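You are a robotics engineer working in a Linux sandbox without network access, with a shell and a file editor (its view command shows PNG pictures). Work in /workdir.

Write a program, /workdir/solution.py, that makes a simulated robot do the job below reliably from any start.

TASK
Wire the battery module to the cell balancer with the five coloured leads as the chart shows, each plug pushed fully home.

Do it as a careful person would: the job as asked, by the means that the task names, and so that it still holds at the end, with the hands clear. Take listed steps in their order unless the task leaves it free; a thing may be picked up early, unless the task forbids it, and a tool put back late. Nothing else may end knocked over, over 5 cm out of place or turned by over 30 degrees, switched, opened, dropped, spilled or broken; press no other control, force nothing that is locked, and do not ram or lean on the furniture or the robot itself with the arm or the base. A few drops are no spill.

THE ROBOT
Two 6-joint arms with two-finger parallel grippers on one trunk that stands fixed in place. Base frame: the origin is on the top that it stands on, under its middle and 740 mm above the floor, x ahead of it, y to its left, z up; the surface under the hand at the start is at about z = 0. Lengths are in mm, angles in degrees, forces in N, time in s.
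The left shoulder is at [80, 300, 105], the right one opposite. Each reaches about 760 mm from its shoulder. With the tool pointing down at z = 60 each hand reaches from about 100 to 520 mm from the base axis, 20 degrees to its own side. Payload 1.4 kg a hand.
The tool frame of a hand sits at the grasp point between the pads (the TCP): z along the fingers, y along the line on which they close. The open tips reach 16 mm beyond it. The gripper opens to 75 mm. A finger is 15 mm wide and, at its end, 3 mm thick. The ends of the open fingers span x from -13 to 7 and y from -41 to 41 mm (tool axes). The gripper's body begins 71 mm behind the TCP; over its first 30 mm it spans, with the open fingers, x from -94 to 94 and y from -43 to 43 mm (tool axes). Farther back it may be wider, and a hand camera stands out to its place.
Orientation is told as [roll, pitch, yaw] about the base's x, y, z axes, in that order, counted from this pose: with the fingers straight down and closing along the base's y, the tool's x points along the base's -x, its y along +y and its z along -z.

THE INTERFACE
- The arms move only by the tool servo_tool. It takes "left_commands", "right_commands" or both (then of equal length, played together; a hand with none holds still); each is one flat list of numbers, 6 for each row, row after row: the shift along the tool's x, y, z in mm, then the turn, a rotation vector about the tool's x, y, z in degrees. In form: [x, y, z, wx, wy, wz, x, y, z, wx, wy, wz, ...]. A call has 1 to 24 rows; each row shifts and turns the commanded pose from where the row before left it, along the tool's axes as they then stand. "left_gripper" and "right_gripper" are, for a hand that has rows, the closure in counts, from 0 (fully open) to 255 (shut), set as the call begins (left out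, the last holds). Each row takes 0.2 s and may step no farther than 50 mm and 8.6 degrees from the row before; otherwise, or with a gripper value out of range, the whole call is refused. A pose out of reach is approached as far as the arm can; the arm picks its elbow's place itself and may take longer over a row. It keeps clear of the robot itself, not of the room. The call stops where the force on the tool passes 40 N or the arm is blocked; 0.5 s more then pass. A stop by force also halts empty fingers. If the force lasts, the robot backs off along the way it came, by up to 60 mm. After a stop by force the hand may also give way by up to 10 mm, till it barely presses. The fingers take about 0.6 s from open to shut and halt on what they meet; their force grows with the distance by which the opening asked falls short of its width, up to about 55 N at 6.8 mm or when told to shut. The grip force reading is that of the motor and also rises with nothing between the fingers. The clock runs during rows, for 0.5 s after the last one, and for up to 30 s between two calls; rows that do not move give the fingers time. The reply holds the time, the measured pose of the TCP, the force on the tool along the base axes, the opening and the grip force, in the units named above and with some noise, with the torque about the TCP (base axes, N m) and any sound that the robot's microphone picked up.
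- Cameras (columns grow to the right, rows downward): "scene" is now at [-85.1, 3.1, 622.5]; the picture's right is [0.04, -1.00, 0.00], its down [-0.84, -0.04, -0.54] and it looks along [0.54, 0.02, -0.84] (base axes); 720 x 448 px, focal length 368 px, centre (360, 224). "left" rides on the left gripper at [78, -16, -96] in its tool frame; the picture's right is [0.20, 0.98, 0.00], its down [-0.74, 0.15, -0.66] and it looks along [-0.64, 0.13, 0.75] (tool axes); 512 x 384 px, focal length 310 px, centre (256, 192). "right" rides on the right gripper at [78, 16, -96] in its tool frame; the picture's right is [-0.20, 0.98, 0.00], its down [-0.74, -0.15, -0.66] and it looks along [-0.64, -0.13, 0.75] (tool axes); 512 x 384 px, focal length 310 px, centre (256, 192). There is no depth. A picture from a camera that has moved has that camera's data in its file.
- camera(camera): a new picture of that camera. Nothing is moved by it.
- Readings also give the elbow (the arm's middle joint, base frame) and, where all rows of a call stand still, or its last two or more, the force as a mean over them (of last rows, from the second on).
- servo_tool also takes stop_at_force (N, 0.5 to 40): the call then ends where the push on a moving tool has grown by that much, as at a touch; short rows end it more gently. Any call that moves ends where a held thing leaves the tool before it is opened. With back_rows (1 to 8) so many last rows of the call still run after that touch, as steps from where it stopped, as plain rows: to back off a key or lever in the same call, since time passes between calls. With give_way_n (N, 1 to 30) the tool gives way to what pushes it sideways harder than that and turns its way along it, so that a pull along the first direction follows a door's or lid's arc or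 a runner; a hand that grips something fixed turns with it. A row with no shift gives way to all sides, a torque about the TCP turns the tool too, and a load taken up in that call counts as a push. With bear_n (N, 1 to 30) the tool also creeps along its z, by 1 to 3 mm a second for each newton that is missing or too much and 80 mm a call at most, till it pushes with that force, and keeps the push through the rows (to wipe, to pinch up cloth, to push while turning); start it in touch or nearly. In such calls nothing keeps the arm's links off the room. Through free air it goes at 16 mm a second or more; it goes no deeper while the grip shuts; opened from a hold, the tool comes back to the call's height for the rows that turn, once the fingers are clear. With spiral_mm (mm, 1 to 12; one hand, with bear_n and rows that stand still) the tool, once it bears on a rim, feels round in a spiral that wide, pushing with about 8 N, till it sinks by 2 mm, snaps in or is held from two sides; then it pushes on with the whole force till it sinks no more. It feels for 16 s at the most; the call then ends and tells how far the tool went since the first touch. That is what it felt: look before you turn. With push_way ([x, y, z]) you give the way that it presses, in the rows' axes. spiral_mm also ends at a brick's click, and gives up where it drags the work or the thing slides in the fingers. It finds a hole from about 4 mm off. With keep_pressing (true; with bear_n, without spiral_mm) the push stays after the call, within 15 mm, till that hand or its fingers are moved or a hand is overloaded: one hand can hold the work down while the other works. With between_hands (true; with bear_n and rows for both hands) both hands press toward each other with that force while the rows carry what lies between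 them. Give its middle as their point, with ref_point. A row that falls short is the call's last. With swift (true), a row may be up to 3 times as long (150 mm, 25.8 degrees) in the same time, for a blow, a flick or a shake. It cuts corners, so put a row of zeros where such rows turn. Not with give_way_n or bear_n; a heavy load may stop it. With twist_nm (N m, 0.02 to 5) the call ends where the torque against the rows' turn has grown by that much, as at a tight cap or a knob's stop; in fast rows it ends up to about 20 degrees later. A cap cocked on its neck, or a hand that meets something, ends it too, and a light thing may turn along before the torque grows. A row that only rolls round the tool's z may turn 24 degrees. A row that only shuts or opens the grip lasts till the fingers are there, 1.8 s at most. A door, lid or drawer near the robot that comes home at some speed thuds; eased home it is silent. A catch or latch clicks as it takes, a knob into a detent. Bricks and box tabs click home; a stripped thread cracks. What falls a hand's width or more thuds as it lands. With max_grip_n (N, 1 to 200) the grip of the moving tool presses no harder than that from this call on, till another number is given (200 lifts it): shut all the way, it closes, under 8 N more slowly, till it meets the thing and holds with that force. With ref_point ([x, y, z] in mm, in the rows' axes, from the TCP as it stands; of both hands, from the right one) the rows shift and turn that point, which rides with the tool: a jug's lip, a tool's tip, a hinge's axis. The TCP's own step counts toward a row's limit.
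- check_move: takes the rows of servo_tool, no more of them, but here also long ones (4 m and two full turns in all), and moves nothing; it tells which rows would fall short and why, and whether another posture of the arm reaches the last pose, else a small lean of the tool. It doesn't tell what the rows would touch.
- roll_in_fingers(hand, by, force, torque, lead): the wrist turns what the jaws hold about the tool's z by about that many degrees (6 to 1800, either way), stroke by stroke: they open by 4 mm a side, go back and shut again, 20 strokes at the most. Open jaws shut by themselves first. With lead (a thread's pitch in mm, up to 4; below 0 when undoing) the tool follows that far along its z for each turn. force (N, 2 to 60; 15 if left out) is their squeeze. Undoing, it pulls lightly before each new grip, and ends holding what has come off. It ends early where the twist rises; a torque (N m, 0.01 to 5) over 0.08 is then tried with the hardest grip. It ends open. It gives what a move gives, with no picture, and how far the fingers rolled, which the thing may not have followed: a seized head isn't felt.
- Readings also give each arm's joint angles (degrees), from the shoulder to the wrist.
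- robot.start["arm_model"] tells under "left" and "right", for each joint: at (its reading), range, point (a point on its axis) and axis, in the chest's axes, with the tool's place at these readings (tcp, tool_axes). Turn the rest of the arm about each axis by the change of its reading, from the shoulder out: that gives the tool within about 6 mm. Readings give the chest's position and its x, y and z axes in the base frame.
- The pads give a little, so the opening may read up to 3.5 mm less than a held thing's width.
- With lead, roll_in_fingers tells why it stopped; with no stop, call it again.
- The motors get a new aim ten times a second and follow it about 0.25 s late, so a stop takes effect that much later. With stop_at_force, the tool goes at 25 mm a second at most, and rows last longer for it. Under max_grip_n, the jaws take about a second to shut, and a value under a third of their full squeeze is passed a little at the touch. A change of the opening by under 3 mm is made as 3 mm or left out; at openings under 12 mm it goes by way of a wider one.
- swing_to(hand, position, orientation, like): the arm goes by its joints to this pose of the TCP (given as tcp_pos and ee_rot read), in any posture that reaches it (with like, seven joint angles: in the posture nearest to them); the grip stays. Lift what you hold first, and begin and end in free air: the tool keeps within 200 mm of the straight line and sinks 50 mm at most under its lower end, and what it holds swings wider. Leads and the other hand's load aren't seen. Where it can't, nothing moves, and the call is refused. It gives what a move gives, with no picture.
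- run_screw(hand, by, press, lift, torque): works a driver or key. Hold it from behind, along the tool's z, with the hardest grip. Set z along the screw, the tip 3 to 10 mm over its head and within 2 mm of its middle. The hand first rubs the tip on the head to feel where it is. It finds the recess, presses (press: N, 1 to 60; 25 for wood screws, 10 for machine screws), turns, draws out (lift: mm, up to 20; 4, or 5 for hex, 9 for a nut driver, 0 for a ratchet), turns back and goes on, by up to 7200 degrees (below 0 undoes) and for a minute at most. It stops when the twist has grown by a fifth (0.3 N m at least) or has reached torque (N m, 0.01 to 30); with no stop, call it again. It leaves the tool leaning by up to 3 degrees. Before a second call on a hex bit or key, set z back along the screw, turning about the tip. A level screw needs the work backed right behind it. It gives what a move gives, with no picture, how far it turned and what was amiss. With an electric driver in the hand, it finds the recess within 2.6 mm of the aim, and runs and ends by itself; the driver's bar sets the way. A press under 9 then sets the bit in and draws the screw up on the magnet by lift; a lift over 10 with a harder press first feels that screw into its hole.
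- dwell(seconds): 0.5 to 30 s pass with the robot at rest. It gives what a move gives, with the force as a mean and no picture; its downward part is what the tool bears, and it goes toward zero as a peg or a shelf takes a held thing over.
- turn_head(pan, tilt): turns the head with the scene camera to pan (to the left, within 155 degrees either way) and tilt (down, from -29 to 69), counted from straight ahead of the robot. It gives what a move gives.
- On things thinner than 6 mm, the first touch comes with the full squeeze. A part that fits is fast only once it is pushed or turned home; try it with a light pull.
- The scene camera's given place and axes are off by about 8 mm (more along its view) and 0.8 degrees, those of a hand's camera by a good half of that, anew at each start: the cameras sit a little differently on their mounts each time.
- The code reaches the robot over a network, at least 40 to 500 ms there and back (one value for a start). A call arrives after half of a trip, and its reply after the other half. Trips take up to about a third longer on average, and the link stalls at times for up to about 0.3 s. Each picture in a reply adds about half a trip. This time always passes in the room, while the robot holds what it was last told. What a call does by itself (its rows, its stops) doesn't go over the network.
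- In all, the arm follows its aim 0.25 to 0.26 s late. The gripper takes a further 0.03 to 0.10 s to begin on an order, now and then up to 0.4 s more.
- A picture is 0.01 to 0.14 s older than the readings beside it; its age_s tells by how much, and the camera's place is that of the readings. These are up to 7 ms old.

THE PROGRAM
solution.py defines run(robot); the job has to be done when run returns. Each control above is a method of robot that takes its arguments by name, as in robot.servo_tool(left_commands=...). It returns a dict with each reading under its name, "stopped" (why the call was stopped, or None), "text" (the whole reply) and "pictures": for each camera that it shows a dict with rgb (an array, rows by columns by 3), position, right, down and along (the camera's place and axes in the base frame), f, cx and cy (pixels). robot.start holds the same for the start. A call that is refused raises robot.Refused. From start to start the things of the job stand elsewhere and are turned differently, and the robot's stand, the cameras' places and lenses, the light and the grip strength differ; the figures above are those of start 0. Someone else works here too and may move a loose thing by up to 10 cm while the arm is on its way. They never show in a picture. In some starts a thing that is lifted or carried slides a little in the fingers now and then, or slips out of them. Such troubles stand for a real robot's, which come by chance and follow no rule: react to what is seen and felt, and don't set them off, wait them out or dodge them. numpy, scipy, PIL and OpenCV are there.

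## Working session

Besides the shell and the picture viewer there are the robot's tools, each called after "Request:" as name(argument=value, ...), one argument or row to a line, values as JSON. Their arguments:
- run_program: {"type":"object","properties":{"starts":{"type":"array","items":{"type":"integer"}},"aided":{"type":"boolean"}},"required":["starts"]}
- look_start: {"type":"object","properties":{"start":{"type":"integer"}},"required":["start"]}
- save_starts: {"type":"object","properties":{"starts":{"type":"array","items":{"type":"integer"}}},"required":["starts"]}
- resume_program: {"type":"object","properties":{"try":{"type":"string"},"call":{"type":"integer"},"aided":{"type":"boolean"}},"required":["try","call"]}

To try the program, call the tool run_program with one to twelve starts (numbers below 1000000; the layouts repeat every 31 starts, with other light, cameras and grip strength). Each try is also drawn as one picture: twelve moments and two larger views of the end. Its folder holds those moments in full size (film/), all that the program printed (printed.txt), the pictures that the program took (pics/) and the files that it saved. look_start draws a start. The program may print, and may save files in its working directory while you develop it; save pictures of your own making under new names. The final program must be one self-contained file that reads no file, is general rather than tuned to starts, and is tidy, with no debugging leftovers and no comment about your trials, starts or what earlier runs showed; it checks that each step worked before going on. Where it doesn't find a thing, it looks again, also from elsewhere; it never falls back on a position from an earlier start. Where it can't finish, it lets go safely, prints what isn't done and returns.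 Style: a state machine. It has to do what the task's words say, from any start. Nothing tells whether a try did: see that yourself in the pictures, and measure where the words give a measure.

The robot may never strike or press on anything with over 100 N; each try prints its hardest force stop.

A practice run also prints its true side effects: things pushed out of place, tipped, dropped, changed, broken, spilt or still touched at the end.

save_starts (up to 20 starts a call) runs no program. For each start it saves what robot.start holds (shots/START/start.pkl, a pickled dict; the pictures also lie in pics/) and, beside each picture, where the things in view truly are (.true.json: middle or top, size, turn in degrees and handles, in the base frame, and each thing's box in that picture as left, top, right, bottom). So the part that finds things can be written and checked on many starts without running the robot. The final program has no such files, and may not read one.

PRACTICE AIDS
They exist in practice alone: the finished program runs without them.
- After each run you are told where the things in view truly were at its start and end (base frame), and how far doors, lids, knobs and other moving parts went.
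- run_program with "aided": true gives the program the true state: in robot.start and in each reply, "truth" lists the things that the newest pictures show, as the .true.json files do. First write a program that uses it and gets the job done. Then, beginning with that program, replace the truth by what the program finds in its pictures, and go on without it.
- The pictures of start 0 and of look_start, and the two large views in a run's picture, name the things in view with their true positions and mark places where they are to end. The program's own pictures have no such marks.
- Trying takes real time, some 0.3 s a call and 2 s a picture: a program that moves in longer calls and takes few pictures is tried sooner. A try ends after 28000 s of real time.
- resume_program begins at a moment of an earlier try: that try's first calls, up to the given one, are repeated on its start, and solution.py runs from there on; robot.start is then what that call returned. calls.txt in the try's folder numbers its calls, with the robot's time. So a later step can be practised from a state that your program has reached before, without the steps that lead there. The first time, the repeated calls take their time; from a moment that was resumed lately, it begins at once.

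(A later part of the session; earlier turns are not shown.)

```bash
cd /workdir && sed -n 61,75p runs/011_start0/out.txt | cut -c1-190; echo ======5; awk '/TASK/{n++} n==1' runs/011_start5/out.txt | cut -c1-190 | tail -48; echo ======3;  awk '/TASK/{n++} n==3' runs/011_start3/out.txt | cut -c1-190 | tail -42
```

```text
      push [0. 0. 0.] tip [11.9 -0.5 -3. ] F [-2.8, 2.7, 0.3] bend [-0.6  0.7 -0.6 -1.7  0.6 -0.3] bel (360.7 -17.2 36.8 h-1) true (356.5 -19.3 39.0 h-2) tilt 92
      heard snap
      push [33.  0.  0.] tip [33.   6.3  3.5] F [-27.7, -1.0, -2.0] bend [ -6.3  -0.6  -4.4 -21.8  20.9  -0.7] bel (381.8 -11.4 42.3 h2) true (369.5 -20.0 40.0 h0) tilt 89
     bel (374.8 -17.1 39.1 h1) true (369.5 -20.0 40.0 h0) tilt 89 w 10.6 [ 0.8 -0.2 -2.1] [0.1 0.3]
[42] t=76.3 let_go
      move n=5 at [323.3 -16.8 110.1] err [-0.   1.3 -4.3] dq [-0.1  0.3  0.4 -0.1 -0.1  0.1] 
let_go: there is no clear way
[45] t=80.9 recover
recover: there is no clear way
[47] t=83.9 recover
recover: there is no clear way
[49] t=86.9 recover
recover: there is no clear way
Not done: black lead to the module, red lead to the module, red lead to the balancer, white lead to the module, white lead to the balancer, yellow lead to the module, yellow lead to the bala
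END t 89.8 cpu 9 setbacks 4
======5
      move n=5 at [348.1 136.4  38.9] err [ 3.  -0.3  2.1] dq [ 0.1  0.2 -0.5 -0.1  0.5 -0.3] 
      move n=2 at [343.9 138.6  35. ] err [-1.2  1.9 -1.8] dq [-0.2 -0.   0.3  0.1 -0.1 -0.2] 
      fit[19] plug n=51 hits=0.59 ok d=[2.4 2.2 1.7] [ 0.4 -2.2  0.4]
      move n=2 at [343.4 133.5  27.9] err [ 0.1 -0.7  1.1] dq [-0.  -0.2  0.  -0.  -0.2  0. ] 
      move n=2 at [344.9 133.4  14.8] err [ 1.6 -0.8  4. ] dq [-0.1 -0.6 -0.1  0.  -0.2  0. ] 
     bel (367.2 123.1 6.6 h-27) true (369.5 126.7 6.0 h-27) tilt 90 w 10.5 [0. 0. 0.] [0. 0.]
[22] t=50.3 carry
      move n=6 at [326.  145.4  81.7] err [-2.1  2.2 -2. ] dq [-0.2 -0.3  0.4  0.4 -0.2 -0.2] 
      move n=10 at [336.7 142.   85.1] err [ 1.4 -1.4  2.5] dq [-0.1  0.2 -0.9  0.7 -0.1  0.3] tip [-20.7  -1.3  38.1]
      fit[25] plug n=26 hits=0.62 ok d=[ 0.6  0.5 -3.2] [0.  0.5 0.3]
      fit[25] module n=147 hits=0.74 ok d=[-2.1 -1.3  0.5] [ 0.  -0.  -0.4]
     bel (361.5 151.8 74.4 h5) true (360.5 150.8 76.0 h5) tilt 89 w 10.5 [ 0.5  0.3 -3.1] [0.5 0.2]
[25] t=55.2 enter
      move n=3 at [335.6 142.6  50.7] err [1.5 0.2 0.5] dq [-0.2 -0.1 -0.  -0.3 -0.  -0.3] tip [-20.5   0.1   1.3]
      fit[27] plug n=26 hits=0.54 ok d=[ 0.8  0.1 -0.1] [ 0.  -0.3 -0.1]
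      fit[27] module n=125 hits=0.74 ok d=[-0.8 -0.5 -0. ] [-0.  -0.1 -0.2]
      move n=2 at [340.4 144.4  49.5] err [-1.   1.  -0.8] dq [0.1 0.1 0.1 0.3 0.1 0.1] tip [-15.    1.2  -0.2]
      move n=2 at [347.8 144.1  49.9] err [ 0.4  0.4 -0.4] dq [-0.  -0.   0.2 -0.3  0.2  0.2] tip [-7.5  0.5  0.5]
      move n=2 at [352.  143.8  51. ] err [-0.5 -0.3  0.7] dq [ 0.2 -0.2  0.2 -0.1  0.2  0. ] tip [-3.4 -0.3  1.6]
      move n=1 at [357.9 144.6  51. ] err [-0.5  0.1  0.7] dq [ 0.1 -0.1  0.   0.2  0.2  0.1] tip [2.6 0.2 1.5]
      move n=1 at [364.6 144.1  53.5] err [ 2.2 -0.6  3.2] dq [-0.1 -0.3 -0.2 -0.3  0.3 -0.3] tip [ 9.3 -0.8  4.3]
      move n=1 at [365.7 145.1  54.4] err [-0.7  0.1  4.1] dq [ 0.3 -0.3 -0.4  0.9  0.5 -0.4] tip [10.3 -0.1  5. ]
[33] t=64.4 push_home
      push [15.  1.  0.] tip [11.4  1.1  5.1] F [-25.2, 4.0, 1.4] bend [ -3.2   0.7  -2.6 -15.4   5.3  -0.2] bel (391.4 154.3 44.7 h3) true (386.5 147.2 46.0 h1) tilt 88
      push [18.   1.2  0. ] tip [11.8  1.6  5.7] F [-25.0, -0.5, 2.8] bend [ -3.5   0.6  -2.9 -17.9   6.5  -0.3] bel (391.8 154.8 45.3 h3) true (386.5 147.2 46.0 h1) tilt 88
      push [21.   1.4  0. ] tip [12.2  1.8  5.9] F [-26.4, -1.3, 3.7] bend [ -3.8   0.6  -3.5 -20.1   7.8  -0.1] bel (392.2 155.0 45.5 h3) true (386.5 147.2 46.0 h1) tilt 88
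      push [23.9  1.6  0. ] tip [12.7  2.5  6.3] F [-29.9, -1.2, 3.1] bend [ -4.1   0.4  -3.8 -22.6   9.1  -0.1] bel (392.6 155.7 45.9 h3) true (386.5 147.2 45.0 h1) tilt 88
      push [26.9  1.8  0. ] tip [13.3  3.7  6. ] F [-33.0, 1.0, 1.9] bend [ -4.2   0.4  -4.3 -24.9  10.6  -0. ] bel (393.2 156.8 45.6 h3) true (386.5 147.0 45.0 h0) tilt 89
      push [29.9  2.   0. ] tip [14.1  3.9  5.7] F [-34.8, -0.4, 2.3] bend [ -4.4   0.2  -4.7 -27.2  11.9   0.1] bel (393.9 157.1 45.3 h3) true (386.5 148.0 44.0 h0) tilt 90
      push [32.9  2.2  0. ] tip [18.5  5.6  5.9] F [-34.9, 1.8, 0.4] bend [ -4.1  -0.   -5.2 -28.6  13.1   0. ] bel (398.2 158.9 45.3 h4) true (388.5 149.2 44.0 h1) tilt 92
      push [0. 0. 0.] tip [14.1  0.  -0.6] F [-4.8, 3.1, 0.3] bend [-0.7  0.6 -0.3 -2.3 -0.1  0.2] bel (394.2 153.3 39.2 h3) true (388.5 148.2 42.0 h1) tilt 92
      push [32.9  2.2  0. ] tip [19.5  4.7  4.3] F [-31.3, -1.0, 0.4] bend [ -4.   -0.4  -5.1 -28.2  13.2   0.4] bel (399.2 158.1 43.8 h4) true (388.5 148.0 42.0 h0) tilt 92
      !! stop stopped in row 1 (left hand): the arm was blocked; the commanded pose is now the measured one
      push [0. 0. 0.] tip [ 0.3 13.8 -8.4] F [-0.9, 0.1, 0.4] bend [0. 0. 0. 0. 0. 0.] bel (379.6 166.2 32.9 h3) true (373.5 159.7 37.0 h-2) tilt 87
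      !! stop stopped in row 7 (left hand): the arm was blocked; the commanded pose is now the measured one
      push [35.9  2.4 -5. ] tip [14.2 16.  -8.7] F [-1.1, -0.3, -0.2] bend [0. 0. 0. 0. 0. 0.] bel (393.3 169.2 31.4 h3) true (382.5 163.0 33.0 h0) tilt 98
      push [0. 0. 0.] tip [24.7  4.4  0.8] F [-3.3, 3.7, -1.3] bend [ 0.7  0.2 -1.1  2.5 -1.2  0.3] bel (404.5 157.9 39.7 h5) true (394.5 154.5 39.0 h3) tilt 102
      push [35.9  2.4 -3. ] tip [43.6 10.1 12.7] F [-24.1, 0.9, -2.3] bend [ -1.9  -0.   -6.7 -17.8   8.2   2.1] bel (423.2 164.3 49.8 h7) true (404.4 154.3 44.0 h8) tilt 93
      push [0. 0. 0.] tip [35.8 -2.9 13.3] F [1.5, -0.3, 0.0] bend [ 0.5  0.2  0.   4.8 -3.1  0.2] bel (416.1 151.1 51.0 h5) true (399.2 146.5 52.0 h15) tilt 78
      push [35.9  2.4  3. ] tip [57.7  7.2 42.9] F [-19.5, -4.7, -5.3] bend [ -2.5  -0.9  -6.  -14.6   5.7   3.6] bel (437.9 162.1 78.0 h7) true (418.0 151.1 70.0 h19) tilt 86
push_home: the plug didn't snap home
[49] t=87.1 recover
      move n=2 at [401.4 155.7 102.5] err [ 9.9 -1.   7.5] dq [-0.4 -0.1  0.6 -5.2  2.5 -0.9] 
      move n=16 at [191.3 491.8 169.6] err [-0.7  3.4 -0.4] dq [-1.   0.2  0.  -0.5 -0.7 -0.5] 
[53] t=95.1 survey
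      fit[54] module n=205 hits=0.08 REJ d=[ 0. -0.  0.] [0. 0. 0.]
      fit[54] module n=205 hits=0.71 ok d=[ 2.4  0.5 -0.6] [-0.   0.1 -2.8]
      plugs black:0.90(326.9 58.6 6.0 h-23) 0.80(604.0 -26.0 6.0 h0) 0.77(530.0 -24.0 6.0 h-180) 0.74(406.0 152.0 6.0 h0) red:0.93(326.1 -75.0 6.0 h-30) 0.91(360.1 -13.0 6.0 h-30) white:0.95
======3
     bel (329.5 132.2 6.9 h-12) true (329.3 132.9 6.0 h-13) tilt 90 w 10.5 [0. 0. 0.] [0. 0.]
[39] t=84.3 carry
      move n=6 at [286.7 143.2  81.7] err [ 0.1  1.4 -2.2] dq [-0.2 -0.1  0.6 -0.6 -0.  -0.1] 
      move n=8 at [363.9 134.1  85.9] err [-1.1  0.3  3.3] dq [ 0.1 -0.9  0.3 -0.  -0.1 -0.3] tip [-23.1   0.1  39. ]
      fit[42] plug n=26 hits=0.65 ok d=[ 0.3  0.7 -3.2] [ 0.1  0.8 -0.2]
      fit[42] module n=146 hits=0.79 ok d=[-2.  -0.9 -1.7] [ 0.2  0.1 -0.4]
     bel (389.5 142.2 77.2 h0) true (386.5 140.0 78.0 h0) tilt 89 w 10.5 [ 0.3  0.4 -3.1] [ 0.8 -0.2]
[42] t=88.9 enter
      move n=3 at [364.3 132.7  51.2] err [-0.4 -0.1  1.4] dq [-0.  -0.3 -0.1  0.4 -0.2  0.1] tip [-22.4  -0.2   2. ]
      fit[44] plug n=26 hits=0.77 ok d=[ 0.4  0.2 -0. ] [ 0.  -0.3 -0.1]
      fit[44] module n=122 hits=0.80 ok d=[-0.3 -0.5 -0.3] [ 0.1  0.  -0.1]
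      move n=2 at [373.2 131.3  49.3] err [ 0.9 -1.5 -0.6] dq [ 0.1  0.4 -0.3 -0.1  0.1  0. ] tip [-13.1  -1.6   0.2]
      move n=2 at [379.1 133.   49.2] err [ 0.8  0.2 -0.7] dq [-0.   0.2  0.  -0.3  0.2 -0.1] tip [-7.2  0.2  0.1]
      move n=2 at [383.2 132.   48.9] err [-0.1 -0.8 -1. ] dq [ 0.2  0.3 -0.1 -0.   0.2  0.3] tip [-3.1 -0.7 -0.2]
      move n=1 at [390.3 133.4  49.9] err [ 1.   0.6 -0.1] dq [-0.1  0.1 -0.1 -0.1  0.1 -0.1] tip [4.  0.7 0.7]
      move n=1 at [396.5 131.5  52.7] err [ 3.1 -1.3  2.8] dq [-0.2 -0.  -0.5 -0.3  0.1  0. ] tip [10.2 -1.2  3.9]
      move n=1 at [397.1 131.6  53.2] err [-0.2 -1.2  3.3] dq [ 0.2 -0.5  0.  -0.1  0.2 -0.2] tip [10.9 -1.5  4.2]
[50] t=98.3 push_home
      push [15. -0.  0.] tip [12.5 -0.4  4.7] F [-22.8, 3.5, 2.4] bend [ -2.9   0.9  -3.2 -15.5   3.7  -0.3] bel (423.3 138.9 44.3 h-1) true (416.5 131.7 44.0 h-2) tilt 89
      push [18.  -0.1  0. ] tip [12.9 -0.   4.8] F [-26.6, 4.0, 2.8] bend [ -3.1   0.8  -3.6 -18.2   4.8   0. ] bel (423.8 139.3 44.4 h-1) true (416.5 131.5 44.0 h-3) tilt 88
      push [21.  -0.1  0. ] tip [13.3  0.3  5.3] F [-27.4, 1.5, 2.2] bend [ -3.4   0.7  -4.  -20.8   5.7  -0.1] bel (424.2 139.5 44.8 h-1) true (416.5 131.5 44.0 h-3) tilt 88
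      push [24.  -0.1  0. ] tip [13.9  0.9  5.4] F [-30.5, 2.8, 2.1] bend [ -3.6   0.6  -4.5 -23.4   6.5  -0.2] bel (424.8 140.1 44.9 h-1) true (416.5 131.5 43.0 h-3) tilt 88
      push [27.  -0.1  0. ] tip [14.6  1.1  5.9] F [-31.5, 0.1, 3.0] bend [ -3.9   0.5  -5.  -25.8   7.4   0. ] bel (425.5 140.3 45.4 h-1) true (416.5 131.5 43.0 h-3) tilt 88
      push [30.  -0.1  0. ] tip [15.2  1.2  6.2] F [-33.4, 2.3, 1.7] bend [ -4.2   0.3  -5.4 -28.5   8.3  -0.2] bel (426.1 140.3 45.6 h-0) true (416.5 131.5 43.0 h-3) tilt 88
      push [33.  -0.1  0. ] tip [15.5  1.4  6.4] F [-35.3, 4.3, 0.2] bend [ -4.2   0.3  -5.4 -28.9   8.5  -0.1] bel (426.4 140.5 45.9 h-0) true (416.5 131.5 43.0 h-3) tilt 88
      push [0. 0. 0.] tip [11.1 -1.9 -1.1] F [-4.5, 2.6, -0.8] bend [-1.1  0.8 -0.5 -2.9  0.2 -0.5] bel (422.0 137.4 38.8 h-1) true (416.5 131.7 41.0 h-2) tilt 88
      push [33.  -0.1  0. ] tip [16.   1.5  2.8] F [-35.9, 5.0, 0.4] bend [ -4.   -0.2  -5.3 -28.8   8.7  -0.5] bel (426.8 140.6 42.3 h-0) true (416.5 131.5 40.0 h-3) tilt 88
      push [0. 0. 0.] tip [11.3 -2.2 -1.2] F [-3.5, -2.0, 1.5] bend [-1.   0.8 -0.4 -2.9  0.3 -0. ] bel (422.2 137.2 38.8 h-1) true (416.5 131.5 40.0 h-3) tilt 88
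      !! stop stopped in row 6 (left hand): the force on the tool passed its limit at 40 N (the readings are from after the stop); the commanded pose is now the measured one
      push [36.  -0.1 -5. ] tip [-1.3  9.9 -8.8] F [-0.8, -0.4, 0.4] bend [0. 0. 0. 0. 0. 0.] bel (409.6 149.3 32.5 h-1) true (403.4 143.0 35.0 h-6) tilt 86
      push [0. 0. 0.] tip [12.6  2.2 -3.2] F [-6.4, 0.3, 1.9] bend [-0.4  0.3 -0.7 -1.   0.2  0.4] bel (423.4 141.5 36.6 h-1) true (416.5 135.7 37.0 h-2) tilt 91
      push [36.  -0.1 -3. ] tip [34.6 -1.1 12.3] F [-32.2, 1.1, 1.6] bend [ -3.    0.1  -5.5 -20.6   5.8   2.4] bel (445.5 137.9 50.2 h0) true (423.5 126.8 50.0 h-1) tilt 66
      push [0. 0. 0.] tip [33.2 -5.3 10.5] F [-0.3, -0.3, -0.2] bend [ 0.1  0.3 -0.6  5.7 -1.8  1.1] bel (444.1 133.6 48.4 h0) true (426.5 127.0 51.0 h0) tilt 67
      push [36.  -0.1  3. ] tip [45.2  2.7 28.4] F [-22.4, 3.0, -6.1] bend [ -2.7  -1.   -6.1 -17.5   4.8   2.6] bel (456.3 141.0 64.9 h2) true (434.5 129.7 61.0 h4) tilt 71
push_home: the plug didn't snap home
[66] t=122.0 recover
      move n=3 at [422.1 126.5 104.6] err [13.1 -8.1  9.6] dq [ 0.1  0.1  0.3 -6.6  2.1 -1.2] 
      move n=19 at [191.  491.1 169.3] err [-1.   2.7 -0.7] dq [-0.5  0.5 -0.2 -0.2  0.  -0.5] 
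[70] t=131.5 survey
      fit[71] module n=205 hits=0.09 REJ d=[-0. -0.  0.] [0. 0. 0.]
      fit[71] module n=205 hits=0.86 ok d=[ 3.8 -6.5 -0. ] [-0.  -0.   6.1]
      plugs black:0.94(424.0 -26.0 6.0 h-180) 0.86(412.1 143.0 6.0 h-30) 0.85(293.4 55.1 6.0 h-68) 0.55(302.9 236.5 6.0 h142) red:0.91(366.0 -64.0 6.0 h0) 0.89(366.0 6.0 6.0 h0) white:0.77(2
```

```bash
cd /workdir; ls; wc -l src/*.py; cat src/a_geometry.py
```

```text
dev
out.txt
pics
prog.py
runs
shots
solution.py
src
start0
tmp
tools_m.py
  212 src/a_geometry.py
  374 src/b_sight.py
  149 src/c_world.py
  163 src/d_motion.py
  252 src/e_job.py
 1150 total
"""Wire a battery module to a cell balancer with five banana leads, as the chart shows.

The program has four layers:
  geometry  shapes of the things, of the hands and of the arms,
  sight     one Gaussian belief about cameras, arms and things, fitted to edges in the pictures,
  motion    paths, fine moves and pushes for arms whose joints are soft and have friction,
  job       a state machine that takes the plugs one by one and pushes each home.

Lengths are in mm, angles in radians, forces in N. A pose is a 4 x 4 matrix. The frame of a plug
lies in the front of its barrel with x along the pin, that of a socket in its mouth with x inward,
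that of a box under the middle of its front face with x inward.
"""
import functools
import itertools
from collections import namedtuple

import cv2
import numpy as np
from numpy import radians
from numpy.linalg import inv, norm
from scipy.spatial.transform import Rotation

# ---------------------------------------------------------------- geometry

X, Y, Z = np.eye(3)
HANDS = ("left", "right")
COLOURS = ("black", "red", "white", "yellow", "blue")
ROWS = range(len(COLOURS))

Box = namedtuple("Box", "width depth face_top top light_face socket_names")
BOXES = {
    "module": Box(198.5, 135, 97.4, 114, True, ("B-", "B1", "B2", "B3", "B+")),
    "balancer": Box(204, 150, 122, 122, False, ("COM", "1", "2", "3", "4")),
}
FOOT, SOCKET_HEIGHT, SOCKET_PITCH, DISC_RADIUS, HOLE_RADIUS = 0.8, 39.4, 34, 9.4, 1.8
PIN, BARREL, BOOT, PLUG_RADIUS, LEAD_SPAN = 18, 28, 9, 6, 270

FINGER_TIP = np.array([7.3, 0, 13.5])
FINGER_SLANT = -0.082
FINGER_STATIONS = np.array([0, 4, 10, 18, 26, 34, 42, 50, 58, 85])
FINGER_THICKNESS = np.array([2.2, 2.7, 3.4, 4.3, 5.0, 6.9, 9.7, 12.3, 14.9, 40])
FINGER_BREADTH = np.array([14.1, 18.2, 24.4, 30.9, 37.1, 43.3, 49.6, 55.9, 62.2, 85])
CAMERA_MIDDLE, CAMERA_HALF = np.array([93, 16, -108]), 12
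GRIP_PLACE = -15
POSTS = np.array([(10, 0), (60, 300), (60, -300)])
POST_RADIUS = 55


def turn(vector):
    return cv2.Rodrigues(np.asarray(vector, float))[0]


def turn_of(matrix):
    return cv2.Rodrigues(np.ascontiguousarray(matrix))[0].ravel()


def pose(position=(0, 0, 0), rotation=np.eye(3)):
    result = np.eye(4)
    result[:3, :3], result[:3, 3] = rotation, position
    return result


def nudge(six):
    return pose(six[:3], turn(six[3:]))


def upright(x, y, heading, z=0):
    return pose((x, y, z), turn(heading * Z))


def heading_of(frame):
    return np.arctan2(frame[1, 0], frame[0, 0])


def apply(frame, points):
    return np.asarray(points) @ frame[:3, :3].T + frame[:3, 3]


def shifted(frame, vector):
    return pose(frame[:3, 3] + vector, frame[:3, :3])


def distance(a, b):
    return norm(a[:3, 3] - b[:3, 3])


def rolled(angle):
    return pose(rotation=turn(angle * X))


def grid(*axes):
    return np.stack(np.meshgrid(*axes, indexing="ij"), -1).reshape(-1, len(axes)).astype(float)


def tool_attitude(pitch):
    """Fingers down and closing along y, then swung forward by the pitch."""
    return turn(-pitch * Y) @ np.diag([-1.0, 1, -1])


def socket_in_box(row):
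    return pose((0, (2 - row) * SOCKET_PITCH, SOCKET_HEIGHT))


def box_bounds(box):
    return np.array([0, -box.width / 2, 0]), np.array([box.depth, box.width / 2, box.top])


def box_gap(box, frame, points):
    """Distance of each point from a box, negative inside it."""
    low, high = box_bounds(box)
    local = apply(inv(frame), points)
    beyond = np.maximum(low - local, local - high)
    return norm(np.maximum(beyond, 0), axis=-1) + np.minimum(beyond.max(-1), 0)


def hidden_by_box(box, frame, eye, points, margin=0):
    low, high = box_bounds(box)
    start = apply(inv(frame), eye)
    ray = apply(inv(frame), points) - start + 1e-9
    a, b = (low - margin - start) / ray, (high + margin - start) / ray
    enter, leave = np.minimum(a, b).max(-1), np.maximum(a, b).min(-1)
    return (enter < leave) & (enter < 1) & (leave > 0)


def on_finger(points):
    """From a finger's own axes, which start at its tip, to the tool frame."""
    return np.asarray(points, float) @ turn(FINGER_SLANT * Y).T + FINGER_TIP


def finger_points(width, side, breadth=FINGER_BREADTH, thickness=FINGER_THICKNESS):
    """Points on one finger in the tool frame, by station from the tip on."""
    return on_finger([[(-share * b, side * (width / 2 + t * (1 - 0.5 * share) * outer), -a)
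                       for share in np.linspace(0, 1, 6) for outer in (0, 1)]
                      for a, t, b in zip(FINGER_STATIONS, thickness, breadth)])


def body_points():
    return grid(np.linspace(-94, 20, 9), np.linspace(-43, 43, 7), (-68, -101))


def plug_points(front=PIN):
    return grid((front, -BARREL - BOOT), (-PLUG_RADIUS, PLUG_RADIUS), (-PLUG_RADIUS, PLUG_RADIUS))


def grip_on_plug(pitch, lean=0.0, width=2 * PLUG_RADIUS):
    """The tool in the frame of a lying plug: the fingertips beside the barrel and down on the table."""
    attitude, up = turn(lean * X) @ tool_attitude(pitch), turn(lean * X) @ Z
    tips = np.vstack([finger_points(width, side)[0] for side in (-1, 1)]) @ attitude.T
    return pose((GRIP_PLACE - tips[:, 0].mean()) * X - (PLUG_RADIUS + tips[:, 2].min()) / up[2] * up, attitude)


@functools.cache
def hand_points(hand, width):
    """Points on the outside of a hand, in its tool frame."""
    hull = (FINGER_BREADTH[0] + 1.27 * np.minimum(FINGER_STATIONS, 70), FINGER_THICKNESS[0] + 0.22 * FINGER_STATIONS)
    fingers = [finger_points(width, side, *hull).reshape(-1, 3) for side in (-1, 1)]
    camera = CAMERA_MIDDLE * (1, -1 if hand == "left" else 1, 1) + CAMERA_HALF * grid(*[(-1, 1)] * 3)
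    wrist = grid((-40, 0, 40), (-40, 0, 40), (-125, -150, -200))
    return np.vstack([*fingers, body_points(), camera, wrist])


class Chain:
    """Kinematics of one six-joint arm."""
    JOINTS = [0, 1, 3, 4, 5, 6]
    TURN_WEIGHT = np.array([1, 1, 1, 200, 200, 200.0])

    def __init__(self, start, hand):
        model, chest = start["arm_model"][hand], np.array(start["chest position"])
        self.rest = radians(model["at"])[self.JOINTS]
        self.limits = radians(model["range"])[self.JOINTS]
        self.points = np.array(model["point"])[self.JOINTS] + chest
        axes = np.array(model["axis"], float)[self.JOINTS]
        self.axes = axes / norm(axes, axis=1, keepdims=True)
        self.tool = pose(model["tcp"] + chest, Rotation.from_matrix(np.transpose(model["tool_axes"])).as_matrix())

    def links(self, q):
        """The tool's pose, and a point and the axis of each joint."""
        rotation, shift = np.eye(3), np.zeros(3)
        points, axes = np.empty((6, 3)), np.empty((6, 3))
        for i in range(6):
            points[i], axes[i] = rotation @ self.points[i] + shift, rotation @ self.axes[i]
            rotation = rotation @ turn(self.axes[i] * (q[i] - self.rest[i]))
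            shift = points[i] - rotation @ self.points[i]
        return pose(shift, rotation) @ self.tool, points, axes

    def forward(self, q):
        return self.links(q)[0]

    def jacobian(self, q, point=(0, 0, 0)):
        tool, points, axes = self.links(q)
        return np.vstack([np.cross(axes, apply(tool, point) - points).T, axes.T])

    def solve(self, target, seed=None, margin=0.0, offset=0.0):
        """Joint angles which, with the offset added, give a pose of the tool; None if it is out of reach."""
        if seed is None:
            wrist = apply(target, (0, 0, -180)) - self.points[0]
            bearing = np.arctan2(wrist[1], wrist[0])
            twist = np.arctan2(target[0, 1], target[1, 1]) + bearing
            seed = [-bearing, 0.3, 1.9, 0.7, np.pi / 2, np.angle(np.exp(1j * twist))]
        low, high = self.limits[:, 0] + margin, self.limits[:, 1] - margin
        q = np.clip(seed, low, high)
        for _ in range(25):
            tool = self.forward(q + offset)
            error = np.r_[target[:3, 3] - tool[:3, 3], turn_of(target[:3, :3] @ tool[:3, :3].T)] * self.TURN_WEIGHT
            if norm(error) < 0.03:
                return q
            jacobian = self.jacobian(q + offset) * self.TURN_WEIGHT[:, None]
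            step = np.linalg.solve(jacobian.T @ jacobian + 25 * np.eye(6), jacobian.T @ error)
            q = np.clip(q + step * min(1, 0.5 / np.abs(step).max()), low, high)
        return None
```

```bash
cd /workdir; cat src/b_sight.py
```

```text
# ---------------------------------------------------------------- sight

GAMMA = 2.2
CHART_BEHIND = 265
TABLE_COLOUR = np.array([0.555, 1.0, 0.8], np.float32)
# Hue and strength of the leads in the plane (red, blue) from which the table's colour is taken out.
LEAD_TINTS = {"red": (0.02, 2.2), "yellow": (-0.44, 3.0), "white": (0.49, 3.0), "blue": (1.57, 1.5)}

# Points of an outline, the way along it and out of it, and the colour channel and its outward slope there.
Outline = namedtuple("Outline", "points along outward channel slope")
Sighting = namedtuple("Sighting", "merit frame")


def ramp(values, zero, one):
    return np.clip((values - zero) / (one - zero), 0, 1)


def sample(image, pixels):
    flat = pixels.reshape(-1, 2).astype(np.float32)
    rows = np.resize(flat, (len(flat) // 1024 + 1, 1024, 2))
    return cv2.remap(image, rows, None, cv2.INTER_LINEAR).ravel()[:len(flat)].reshape(pixels.shape[:-1])


def outline_part(points, along, outward, channel, slope):
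    count = len(points)
    return Outline(np.asarray(points, float), np.broadcast_to(along, (count, 3)), np.broadcast_to(outward, (count, 3)),
                   np.full(count, channel), np.full(count, slope))


def joined(parts):
    return Outline(*map(np.concatenate, zip(*parts)))


def ring(centre, radius, count, channel, slope):
    angles = (np.arange(count) + 0.5) * 2 * np.pi / count
    outward = np.outer(np.cos(angles), Y) + np.outer(np.sin(angles), Z)
    return outline_part(centre + radius * outward, np.cross(X, outward), outward, channel, slope)


def selected(outline, mask):
    return Outline(*(field[mask] for field in outline))


def face_outline(box, free_rows):
    shade = 1 if box.light_face else -1
    across, up = np.linspace(-0.47, 0.47, 30) * box.width, np.linspace(0.08, 0.92, 10) * box.face_top
    parts = [outline_part(grid(0, across, FOOT), Y, -Z, "green", 1),
             outline_part(grid(0, across[::2], box.face_top), Y, Z, "light", 1)]
    parts += [outline_part(grid(0, side * box.width / 2, up), Z, side * Y, "light", -shade) for side in (-1, 1)]
    parts += [ring(socket_in_box(row)[:3, 3], DISC_RADIUS, 20, "light", shade) for row in ROWS]
    parts += [ring(socket_in_box(row)[:3, 3], HOLE_RADIUS, 8, "light", 1) for row in free_rows]
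    return joined(parts)


def finger_outline(width):
    """The silhouette of the wide open fingers as the hand's camera sees it."""
    back = np.arange(1.5, 57, 1.5)
    thickness = np.interp(back, FINGER_STATIONS, FINGER_THICKNESS)
    breadth = np.interp(back, FINGER_STATIONS, FINGER_BREADTH)
    parts = []
    for side in (-1, 1):
        inner = np.c_[0 * back, np.full(len(back), side * width / 2), -back]
        for points, outward in ((inner + np.outer(thickness, side * Y), side * Y), ((inner - np.outer(breadth, X))[back < 45], -X),
                                (grid(0, side * (width / 2 + np.array([0.7, 1.1, 1.5])), 0), Z)):
            points = on_finger(points)
            parts.append(outline_part(points, np.gradient(points, axis=0), outward, "light", 1))
    return joined(parts)


def plug_outline(colour, eye):
    """The silhouette of a barrel and its boot as seen from a point in the plug's frame."""
    bearing = np.arctan2(eye[2], eye[1])
    spread = np.arccos(min(1, PLUG_RADIUS / norm(eye[1:])))
    parts = []
    for x in (0, -BARREL):
        rim = ring(x * X, PLUG_RADIUS, 36, colour, -1)
        near_side = rim.outward @ eye > PLUG_RADIUS
        end_seen = eye[0] > 0 if x == 0 else eye[0] < -BARREL
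        toward_cable = np.abs(rim.outward @ (0, np.cos(bearing), np.sin(bearing))) > 0.88
        way = np.tile(X if x == 0 else -X, (36, 1))
        oblique = norm(eye[1:]) > 0.5 * abs(eye[0])
        parts.append(selected(rim._replace(outward=way if oblique else rim.outward),
                              (near_side != end_seen) & ~(toward_cable & ((x < 0) or oblique))))
    for angle in (bearing - spread, bearing + spread):
        outward = np.array([0, np.cos(angle), np.sin(angle)])
        parts.append(outline_part(grid(np.linspace(2 - BARREL, -2, 10), 0, 0) + PLUG_RADIUS * outward, X, outward, colour, -1))
    return joined(parts)


class Belief:
    """Named blocks of numbers with one joint Gaussian spread."""

    def __init__(self):
        self.slots, self.mean, self.cov = {}, np.zeros(0), np.zeros((0, 0))

    def __getitem__(self, name):
        return self.mean[self.slots[name]]

    def reset(self, name, sigma, mean=0):
        if name not in self.slots:
            self.slots[name] = len(self.mean) + np.arange(len(sigma))
            self.mean, self.cov = np.pad(self.mean, (0, len(sigma))), np.pad(self.cov, (0, len(sigma)))
        slot = self.slots[name]
        self.mean[slot], self.cov[slot], self.cov[:, slot] = mean, 0, 0
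        self.loosen(name, sigma)

    def loosen(self, name, sigma):
        self.cov[self.slots[name], self.slots[name]] += np.square(sigma)


class View:
    """One picture, its colour channels, and where its camera stood according to the belief."""

    def __init__(self, picture, blocks, camera, tool=None):
        self.blocks, self.camera, self.tool = blocks, camera, tool
        self.focal, self.centre = picture["f"], np.array([picture["cx"], picture["cy"]]) - 0.5
        rgb = cv2.GaussianBlur(picture["rgb"].astype(np.float32), (0, 0), 0.7)
        table = rgb[(rgb[..., 1] > 1.3 * rgb[..., 0]) & (rgb[..., 1] > 1.05 * rgb[..., 2]) & (rgb[..., 1] > 70)]
        rgb *= TABLE_COLOUR / (np.median(table, 0) if len(table) > 3000 else 135 * TABLE_COLOUR)
        self.linear = rgb ** GAMMA
        r, g, b = np.moveaxis(rgb, -1, 0)
        total = r + g + b + 0.3
        light, green = np.log(total / 3 + 0.08), 4 * (g - 0.7 * r - 0.3 * b) / total
        self.channels = {
            "light": light, "green": green,
            "red": 2 * (r - np.maximum(g, b)) / total,
            "yellow": 2.5 * (np.minimum(r, g) - b) / total,
            "blue": 3 * (b - np.maximum(r, g)) / total,
            "white": np.log(rgb.min(-1) + 0.2),
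            "black": -0.5 * light - green,
        }
        self.free = np.zeros(r.shape, np.uint8)
        self.free[3:-3, 3:-3] = 1

    def likeness(self, name):
        """How much each pixel looks like a surface of that colour, from 0 to 1."""
        channel, zero, one = {"green": ("green", 0.2, 0.4), "white": ("white", -0.1, 0.25),
                              "blue": ("blue", 0, 0.4), "black": ("light", -0.2, -0.5)}[name]
        return ramp(self.channels[channel], zero, one)

    def project(self, points, frame=np.eye(4)):
        local = apply(inv(self.camera()) @ frame, points)
        return np.where(local[..., 2:] > 1, local[..., :2] / np.maximum(local[..., 2:], 1) * self.focal + self.centre, -99)

    def cover(self, points, frame=np.eye(4), margin=3):
        """Mark the convex hull of some points as hiding what lies behind it."""
        local = apply(inv(self.camera()) @ frame, points)
        pixels = self.project(np.asarray(points)[local[:, 2] > 10], frame)
        if len(pixels) > 2:
            hull = cv2.convexHull(np.round(pixels).astype(np.int32))
            cv2.fillConvexPoly(self.free, hull, 0)
            cv2.polylines(self.free, [hull], True, 0, max(1, 2 * margin))

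    def shows(self, points, frame=np.eye(4)):
        return sample(self.free, self.project(points, frame)) > 0

    def trace(self, outline, frame):
        """Where an outline falls in the picture, and its outward normals there."""
        pixels = self.project(outline.points, frame)
        along = self.project(outline.points + 0.3 * outline.along, frame) - pixels
        normals = along[:, ::-1] * (1, -1) / (norm(along, axis=1, keepdims=True) + 1e-9)
        outward = self.project(outline.points + 0.3 * outline.outward, frame) - pixels
        return pixels, normals * np.sign((outward * normals).sum(1, keepdims=True))

    def edges(self, outline, pixels, normals, reach):
        """The offset of the best edge along each normal, and whether there is one."""
        steps = np.arange(-reach - 1, reach + 1.01, 0.5)
        probes = pixels[:, None] + normals[:, None] * steps[:, None]
        values = np.zeros(probes.shape[:2])
        for name in set(outline.channel):
            values[outline.channel == name] = sample(self.channels[name], probes[outline.channel == name])
        slopes, steps = (values[:, 2:] - values[:, :-2]) * outline.slope[:, None], steps[1:-1]
        peak = np.argmax((slopes * np.exp(-0.5 * (steps / reach) ** 2))[:, 1:-1], 1) + 1
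        a, b, c = (slopes[np.arange(len(peak)), peak + k] for k in (-1, 0, 1))
        fine = np.clip(0.25 * (a - c) / np.minimum(a - 2 * b + c, -1e-6), -0.25, 0.25)
        return steps[peak] + fine, (b >= a) & (b >= c) & (b > 0.03)

    def edge_directions(self, names):
        fields = []
        for name in names:
            smooth = cv2.GaussianBlur(self.channels[name], (0, 0), 1.3)
            slope = np.dstack([cv2.Sobel(smooth, -1, 1, 0), cv2.Sobel(smooth, -1, 0, 1)]) / 8
            fields.append(slope / np.sqrt((slope ** 2).sum(-1, keepdims=True) + 0.02 ** 2))
        return np.array(fields)


class Fit:
    """Corrects the belief so that an outline, carried by a believed frame, lies on the edges of a picture."""

    def __init__(self, belief, view, outline, frame, blocks):
        self.belief, self.view, self.outline, self.frame = belief, view, outline, frame
        self.slots = np.concatenate([belief.slots[name] for name in view.blocks + blocks])
        self.prior, self.cov = belief.mean.copy(), belief.cov[np.ix_(self.slots, self.slots)]
        self.hits, self.gain = 0.0, None

    def linearised(self):
        pixels, normals = self.view.trace(self.outline, self.frame())
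        columns = []
        for slot in self.slots:
            self.belief.mean[slot] += 1e-4
            columns.append((self.view.project(self.outline.points, self.frame()) - pixels) / 1e-4)
            self.belief.mean[slot] -= 1e-4
        return pixels, normals, np.stack(columns, -1)

    def step(self, jacobian, misses, weights):
        moved = (self.belief.mean - self.prior)[self.slots]
        weighted = jacobian.T * weights
        self.gain = inv(np.eye(len(self.slots)) + weighted @ jacobian @ self.cov)
        self.information = self.gain @ weighted @ jacobian
        pull = self.gain @ weighted @ (misses + jacobian @ moved)
        self.belief.mean = self.prior + self.belief.cov[:, self.slots] @ pull

    def search(self):
        """Try shifts of the outline, in several shapes that the belief allows, and adopt the best."""
        pixels, normals, jacobian = self.linearised()
        values, vectors = np.linalg.eigh(self.cov)
        root = vectors * np.sqrt(np.maximum(values, 0))
        shift = jacobian.mean(0) @ root
        spread = norm(shift, axis=1)
        if spread.max() < 1.5:
            return
        modes, sizes, _ = np.linalg.svd(((jacobian - jacobian.mean(0)) @ root).reshape(-1, len(root)), full_matrices=False)
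        levels = [np.linspace(-2, 2, min(7, 2 * int(size / len(pixels) ** 0.5 / 1.2) + 1) + 2)[1:-1] * 1.3 * size for size in sizes[:3]]
        du, dv = (np.arange(-int(s * 1.5 + 1), int(s * 1.5 + 2)) * 2 for s in np.minimum(spread, 22))
        penalty = 0.012 * ((du / spread[0]) ** 2 + (dv[:, None] / spread[1]) ** 2)
        names, channel = np.unique(self.outline.channel, return_inverse=True)
        fields = self.view.edge_directions(names)
        best, found = -np.inf, pixels
        for amounts in itertools.product(*levels):
            shape = pixels + (modes[:, :3] @ amounts).reshape(-1, 2)
            u, v = np.round(shape).astype(int).T
            met = fields[channel[:, None, None], np.clip(v[:, None, None] + dv[:, None], 0, fields.shape[1] - 1),
                         np.clip(u[:, None, None] + du, 0, fields.shape[2] - 1)]
            score = np.einsum("nvuk,nk->vu", met, normals * self.outline.slope[:, None]) / len(shape) - penalty
            if score.max() > best:
                row, column = np.unravel_index(score.argmax(), score.shape)
                best, found = score.max(), shape + (du[column], dv[row])
        for _ in range(2):
            self.step(jacobian.reshape(-1, len(root)), (found - pixels).ravel(), np.full(pixels.size, 5 / len(pixels)))
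            pixels, normals, jacobian = self.linearised()

    def run(self, least_hits):
        """Fit, and keep the result if at least that share of the outline has met an edge."""
        if len(self.outline.points) < 10:
            return False
        self.search()
        for reach in (4, 3, 2, 1.5, 1.5):
            pixels, normals, jacobian = self.linearised()
            misses, found = self.view.edges(self.outline, pixels, normals, reach)
            weights = found / (1 + (3 * misses / reach) ** 2) * min(4, 150 / len(pixels))
            self.step(np.einsum("nk,nkj->nj", normals, jacobian), misses, weights)
        self.hits = np.mean(found & (np.abs(misses) < 0.8))
        if self.hits < least_hits:
            self.belief.mean = self.prior
            return False
        across = self.belief.cov[:, self.slots]
        cov = self.belief.cov - across @ self.information @ across.T
        self.belief.cov = (cov + cov.T) / 2
        return True


def search_box(view, box):
    """Roughly where a box stands, from the colours of its face, its top and the table before it."""
    across = np.linspace(-0.45, 0.45, 8) * box.width
    parts = [(grid(0, across, np.array([0.12, 0.85]) * box.face_top), "white" if box.light_face else "black", 1),
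             (grid((15, 110), across, box.top), "blue" if box.light_face else "white", 1),
             (grid(0, (-0.58 * box.width, 0.58 * box.width), np.linspace(10, 90, 4)), "white" if box.light_face else "black", -0.4),
             (grid((15, 60, 110), (-0.58 * box.width, 0.58 * box.width), box.top), "blue" if box.light_face else "white", -0.4),
             (grid(-10, across, 0), "green", 1)]
    maps = {name: cv2.blur(view.likeness(name), (3, 3)) for _, name, _ in parts}
    places = grid(np.arange(240, 660, 8), np.arange(-400, 400, 8), 0)
    best = (-np.inf, None)
    for heading in radians(np.arange(-66, 67, 6)):
        score = sum(weight * sample(maps[name], view.project(places[:, None] + points @ turn(heading * Z).T)).mean(1)
                    for points, name, weight in parts)
        if score.max() > best[0]:
            best = (score.max(), (*places[score.argmax(), :2], heading))
    return best[1] if best[0] > 1.5 else None


class TopView:
    """A part of the table as one picture shows it, drawn from straight above."""
    CELL = 2

    def __init__(self, view, boxes, low, high):
        self.view = view
        self.axes = [np.arange(a, b, self.CELL) for a, b in zip(low, high)]
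        self.points = grid(*self.axes, PLUG_RADIUS).reshape(len(self.axes[0]), -1, 3)
        self.pixels = view.project(self.points)
        self.seen = view.shows(self.points)
        for name, frame in boxes.items():
            self.seen &= ~hidden_by_box(BOXES[name], frame, view.camera()[:3, 3], self.points, 2)
        self.table = sample(view.likeness("green"), self.pixels) * self.seen

    def layer(self, colour):
        """The share of each cell that a lead of that colour covers."""
        r, g, b = (sample(np.ascontiguousarray(self.view.linear[..., k]), self.pixels) for k in range(3))
        tint = r - g * TABLE_COLOUR[0] ** GAMMA + 1j * (b - g * TABLE_COLOUR[2] ** GAMMA)
        if colour == "black":
            around = cv2.medianBlur(np.clip(np.where(self.seen, g, 1) * 128, 1, 255).astype(np.uint8), 19) / 128
            return ramp(g / around, 0.9, 0.3).astype(np.float32) * ramp(np.abs(tint), 0.5, 0.25) * self.seen
        hue, strength = LEAD_TINTS[colour]
        tolerance = 0.6 if colour == "blue" else 0.22
        return (ramp(np.abs(tint), 0.15, strength) * ramp(np.abs(np.angle(tint) - hue), 1.3 * tolerance, 0.7 * tolerance) * self.seen).astype(np.float32)

    def read(self, layer, points):
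        return sample(layer, ((points[..., :2] - self.points[0, 0, :2]) / self.CELL)[..., ::-1])

    def clutter(self, points):
        return 1 - self.read(self.table, points).mean()

    def plugs(self, colour):
        """The plugs of one colour, best first: each a short thick bar with a cable at one end."""
        layer = self.layer(colour)
        offsets = grid(*[np.arange(-12, 13) * self.CELL] * 2).reshape(25, 25, 2)
        headings, scores = radians(np.arange(0, 180, 7.5)), []
        for heading in headings:
            along, aside = np.moveaxis(np.abs(offsets @ turn(heading * Z)[:2, :2]), -1, 0)
            barrel = ramp(along, 15, 13) * ramp(aside, 6, 4)
            border = ramp(along, 23, 21) * ramp(aside, 15, 13) * np.where(along < 17, ramp(aside, 8, 10), ramp(aside, 4, 6))
            scores.append(cv2.filter2D(layer, -1, barrel / barrel.sum() - 1.3 * border / border.sum()))
        best, which = np.max(scores, 0), np.argmax(scores, 0)
        best *= cv2.blur(self.table, (17, 17)) > 0.3
        found = []
        while best.max() > 0.55 and len(found) < 4:
            cell = np.unravel_index(best.argmax(), best.shape)
            middle, heading = self.points[cell], headings[which[cell]]
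            (ahead, _), (behind, way) = sorted((self.cable_behind(layer, middle, h), h) for h in (heading, heading - np.pi))
            merit = best[cell] + 0.5 * min(behind - ahead, 0.4) - 0.2
            if behind > 0.15 and merit > 0.5:
                found.append(Sighting(merit, upright(*middle[:2], way, PLUG_RADIUS) @ pose(BARREL / 2 * X)))
            along, aside = np.moveaxis(np.abs((self.points - middle) @ turn(heading * Z))[..., :2], -1, 0)
            best[(along < 30) & (aside < 10)] = 0
        return sorted(found, key=lambda sighting: -sighting.merit)

    def cable_behind(self, layer, middle, heading):
        radii, angles = np.arange(18, 56, 3), heading + np.pi + np.linspace(-0.4, 0.4, 15)
        fan = middle[:2] + radii[:, None, None] * np.c_[np.cos(angles), np.sin(angles)]
        hidden = 1 - self.read(self.seen.astype(np.float32), fan)
        return np.maximum(self.read(layer, fan), 0.25 * hidden).max(1).mean()




def read_chart(view, balancer):
    """The row of each colour on the chart behind the boxes, from the top; None if its bars can't be made out."""
    plane = grid(CHART_BEHIND, np.arange(-300, 500, 2), np.arange(400, 40, -1)).reshape(400, 360, 3)
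    channels = {colour: view.channels[colour] for colour in ("yellow", "blue", "red")}
    channels["black"] = -0.5 * view.channels["light"] - 2 * np.maximum(np.max(list(channels.values()), 0), 0)

    def bars(channel, pixels):
        strength = sample(channel, pixels)
        above_ground = strength[:, 12:-12] - np.maximum(strength[:, :-24], strength[:, 24:])
        return cv2.erode(cv2.blur(above_ground, (3, 5)), np.ones((45, 1)))

    slanted = [view.project(plane + slope * (plane[..., 1:2] - 100) * Z, balancer) for slope in np.linspace(-0.2, 0.2, 9)]
    pixels = max(slanted, key=lambda pixels: sum(bars(channels[colour], pixels).max() for colour in ("yellow", "blue", "red")))
    column = bars(channels["yellow"], pixels).max(1).argmax()
    near = slice(max(column - 25, 0), column + 25)
    profiles = {colour: bars(channel, pixels)[near].max(0) for colour, channel in channels.items()}
    top = min(profile.argmax() for profile in profiles.values())
    pitch = np.diff(sorted(profile.argmax() for profile in profiles.values())).min()
    places = {colour: (profile.argmax() - top) / max(pitch, 1) for colour, profile in profiles.items()}
    faint = min(map(max, profiles.values())) < 0.15 or profiles["black"].max() < 0.3
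    uneven = pitch < 20 or any(abs(place - round(place)) > 0.4 or place > 4.5 for place in places.values())
    if faint or uneven or pixels[column, 0, 1] < 0:
        return None
    rows = {colour: round(place) for colour, place in places.items()}
    borders = np.median(np.abs(np.diff(sample(view.channels["light"], pixels)[near], axis=1)), 0)[12:]
    free = [row for row in range(max(rows.values()) - 4, 5) if row not in rows.values()]
    rows["white"] = max(free, key=lambda row: borders[np.abs(np.arange(len(borders)) - top - row * pitch) < 8].sum())
    return {colour: row - min(rows.values()) for colour, row in rows.items()}
```

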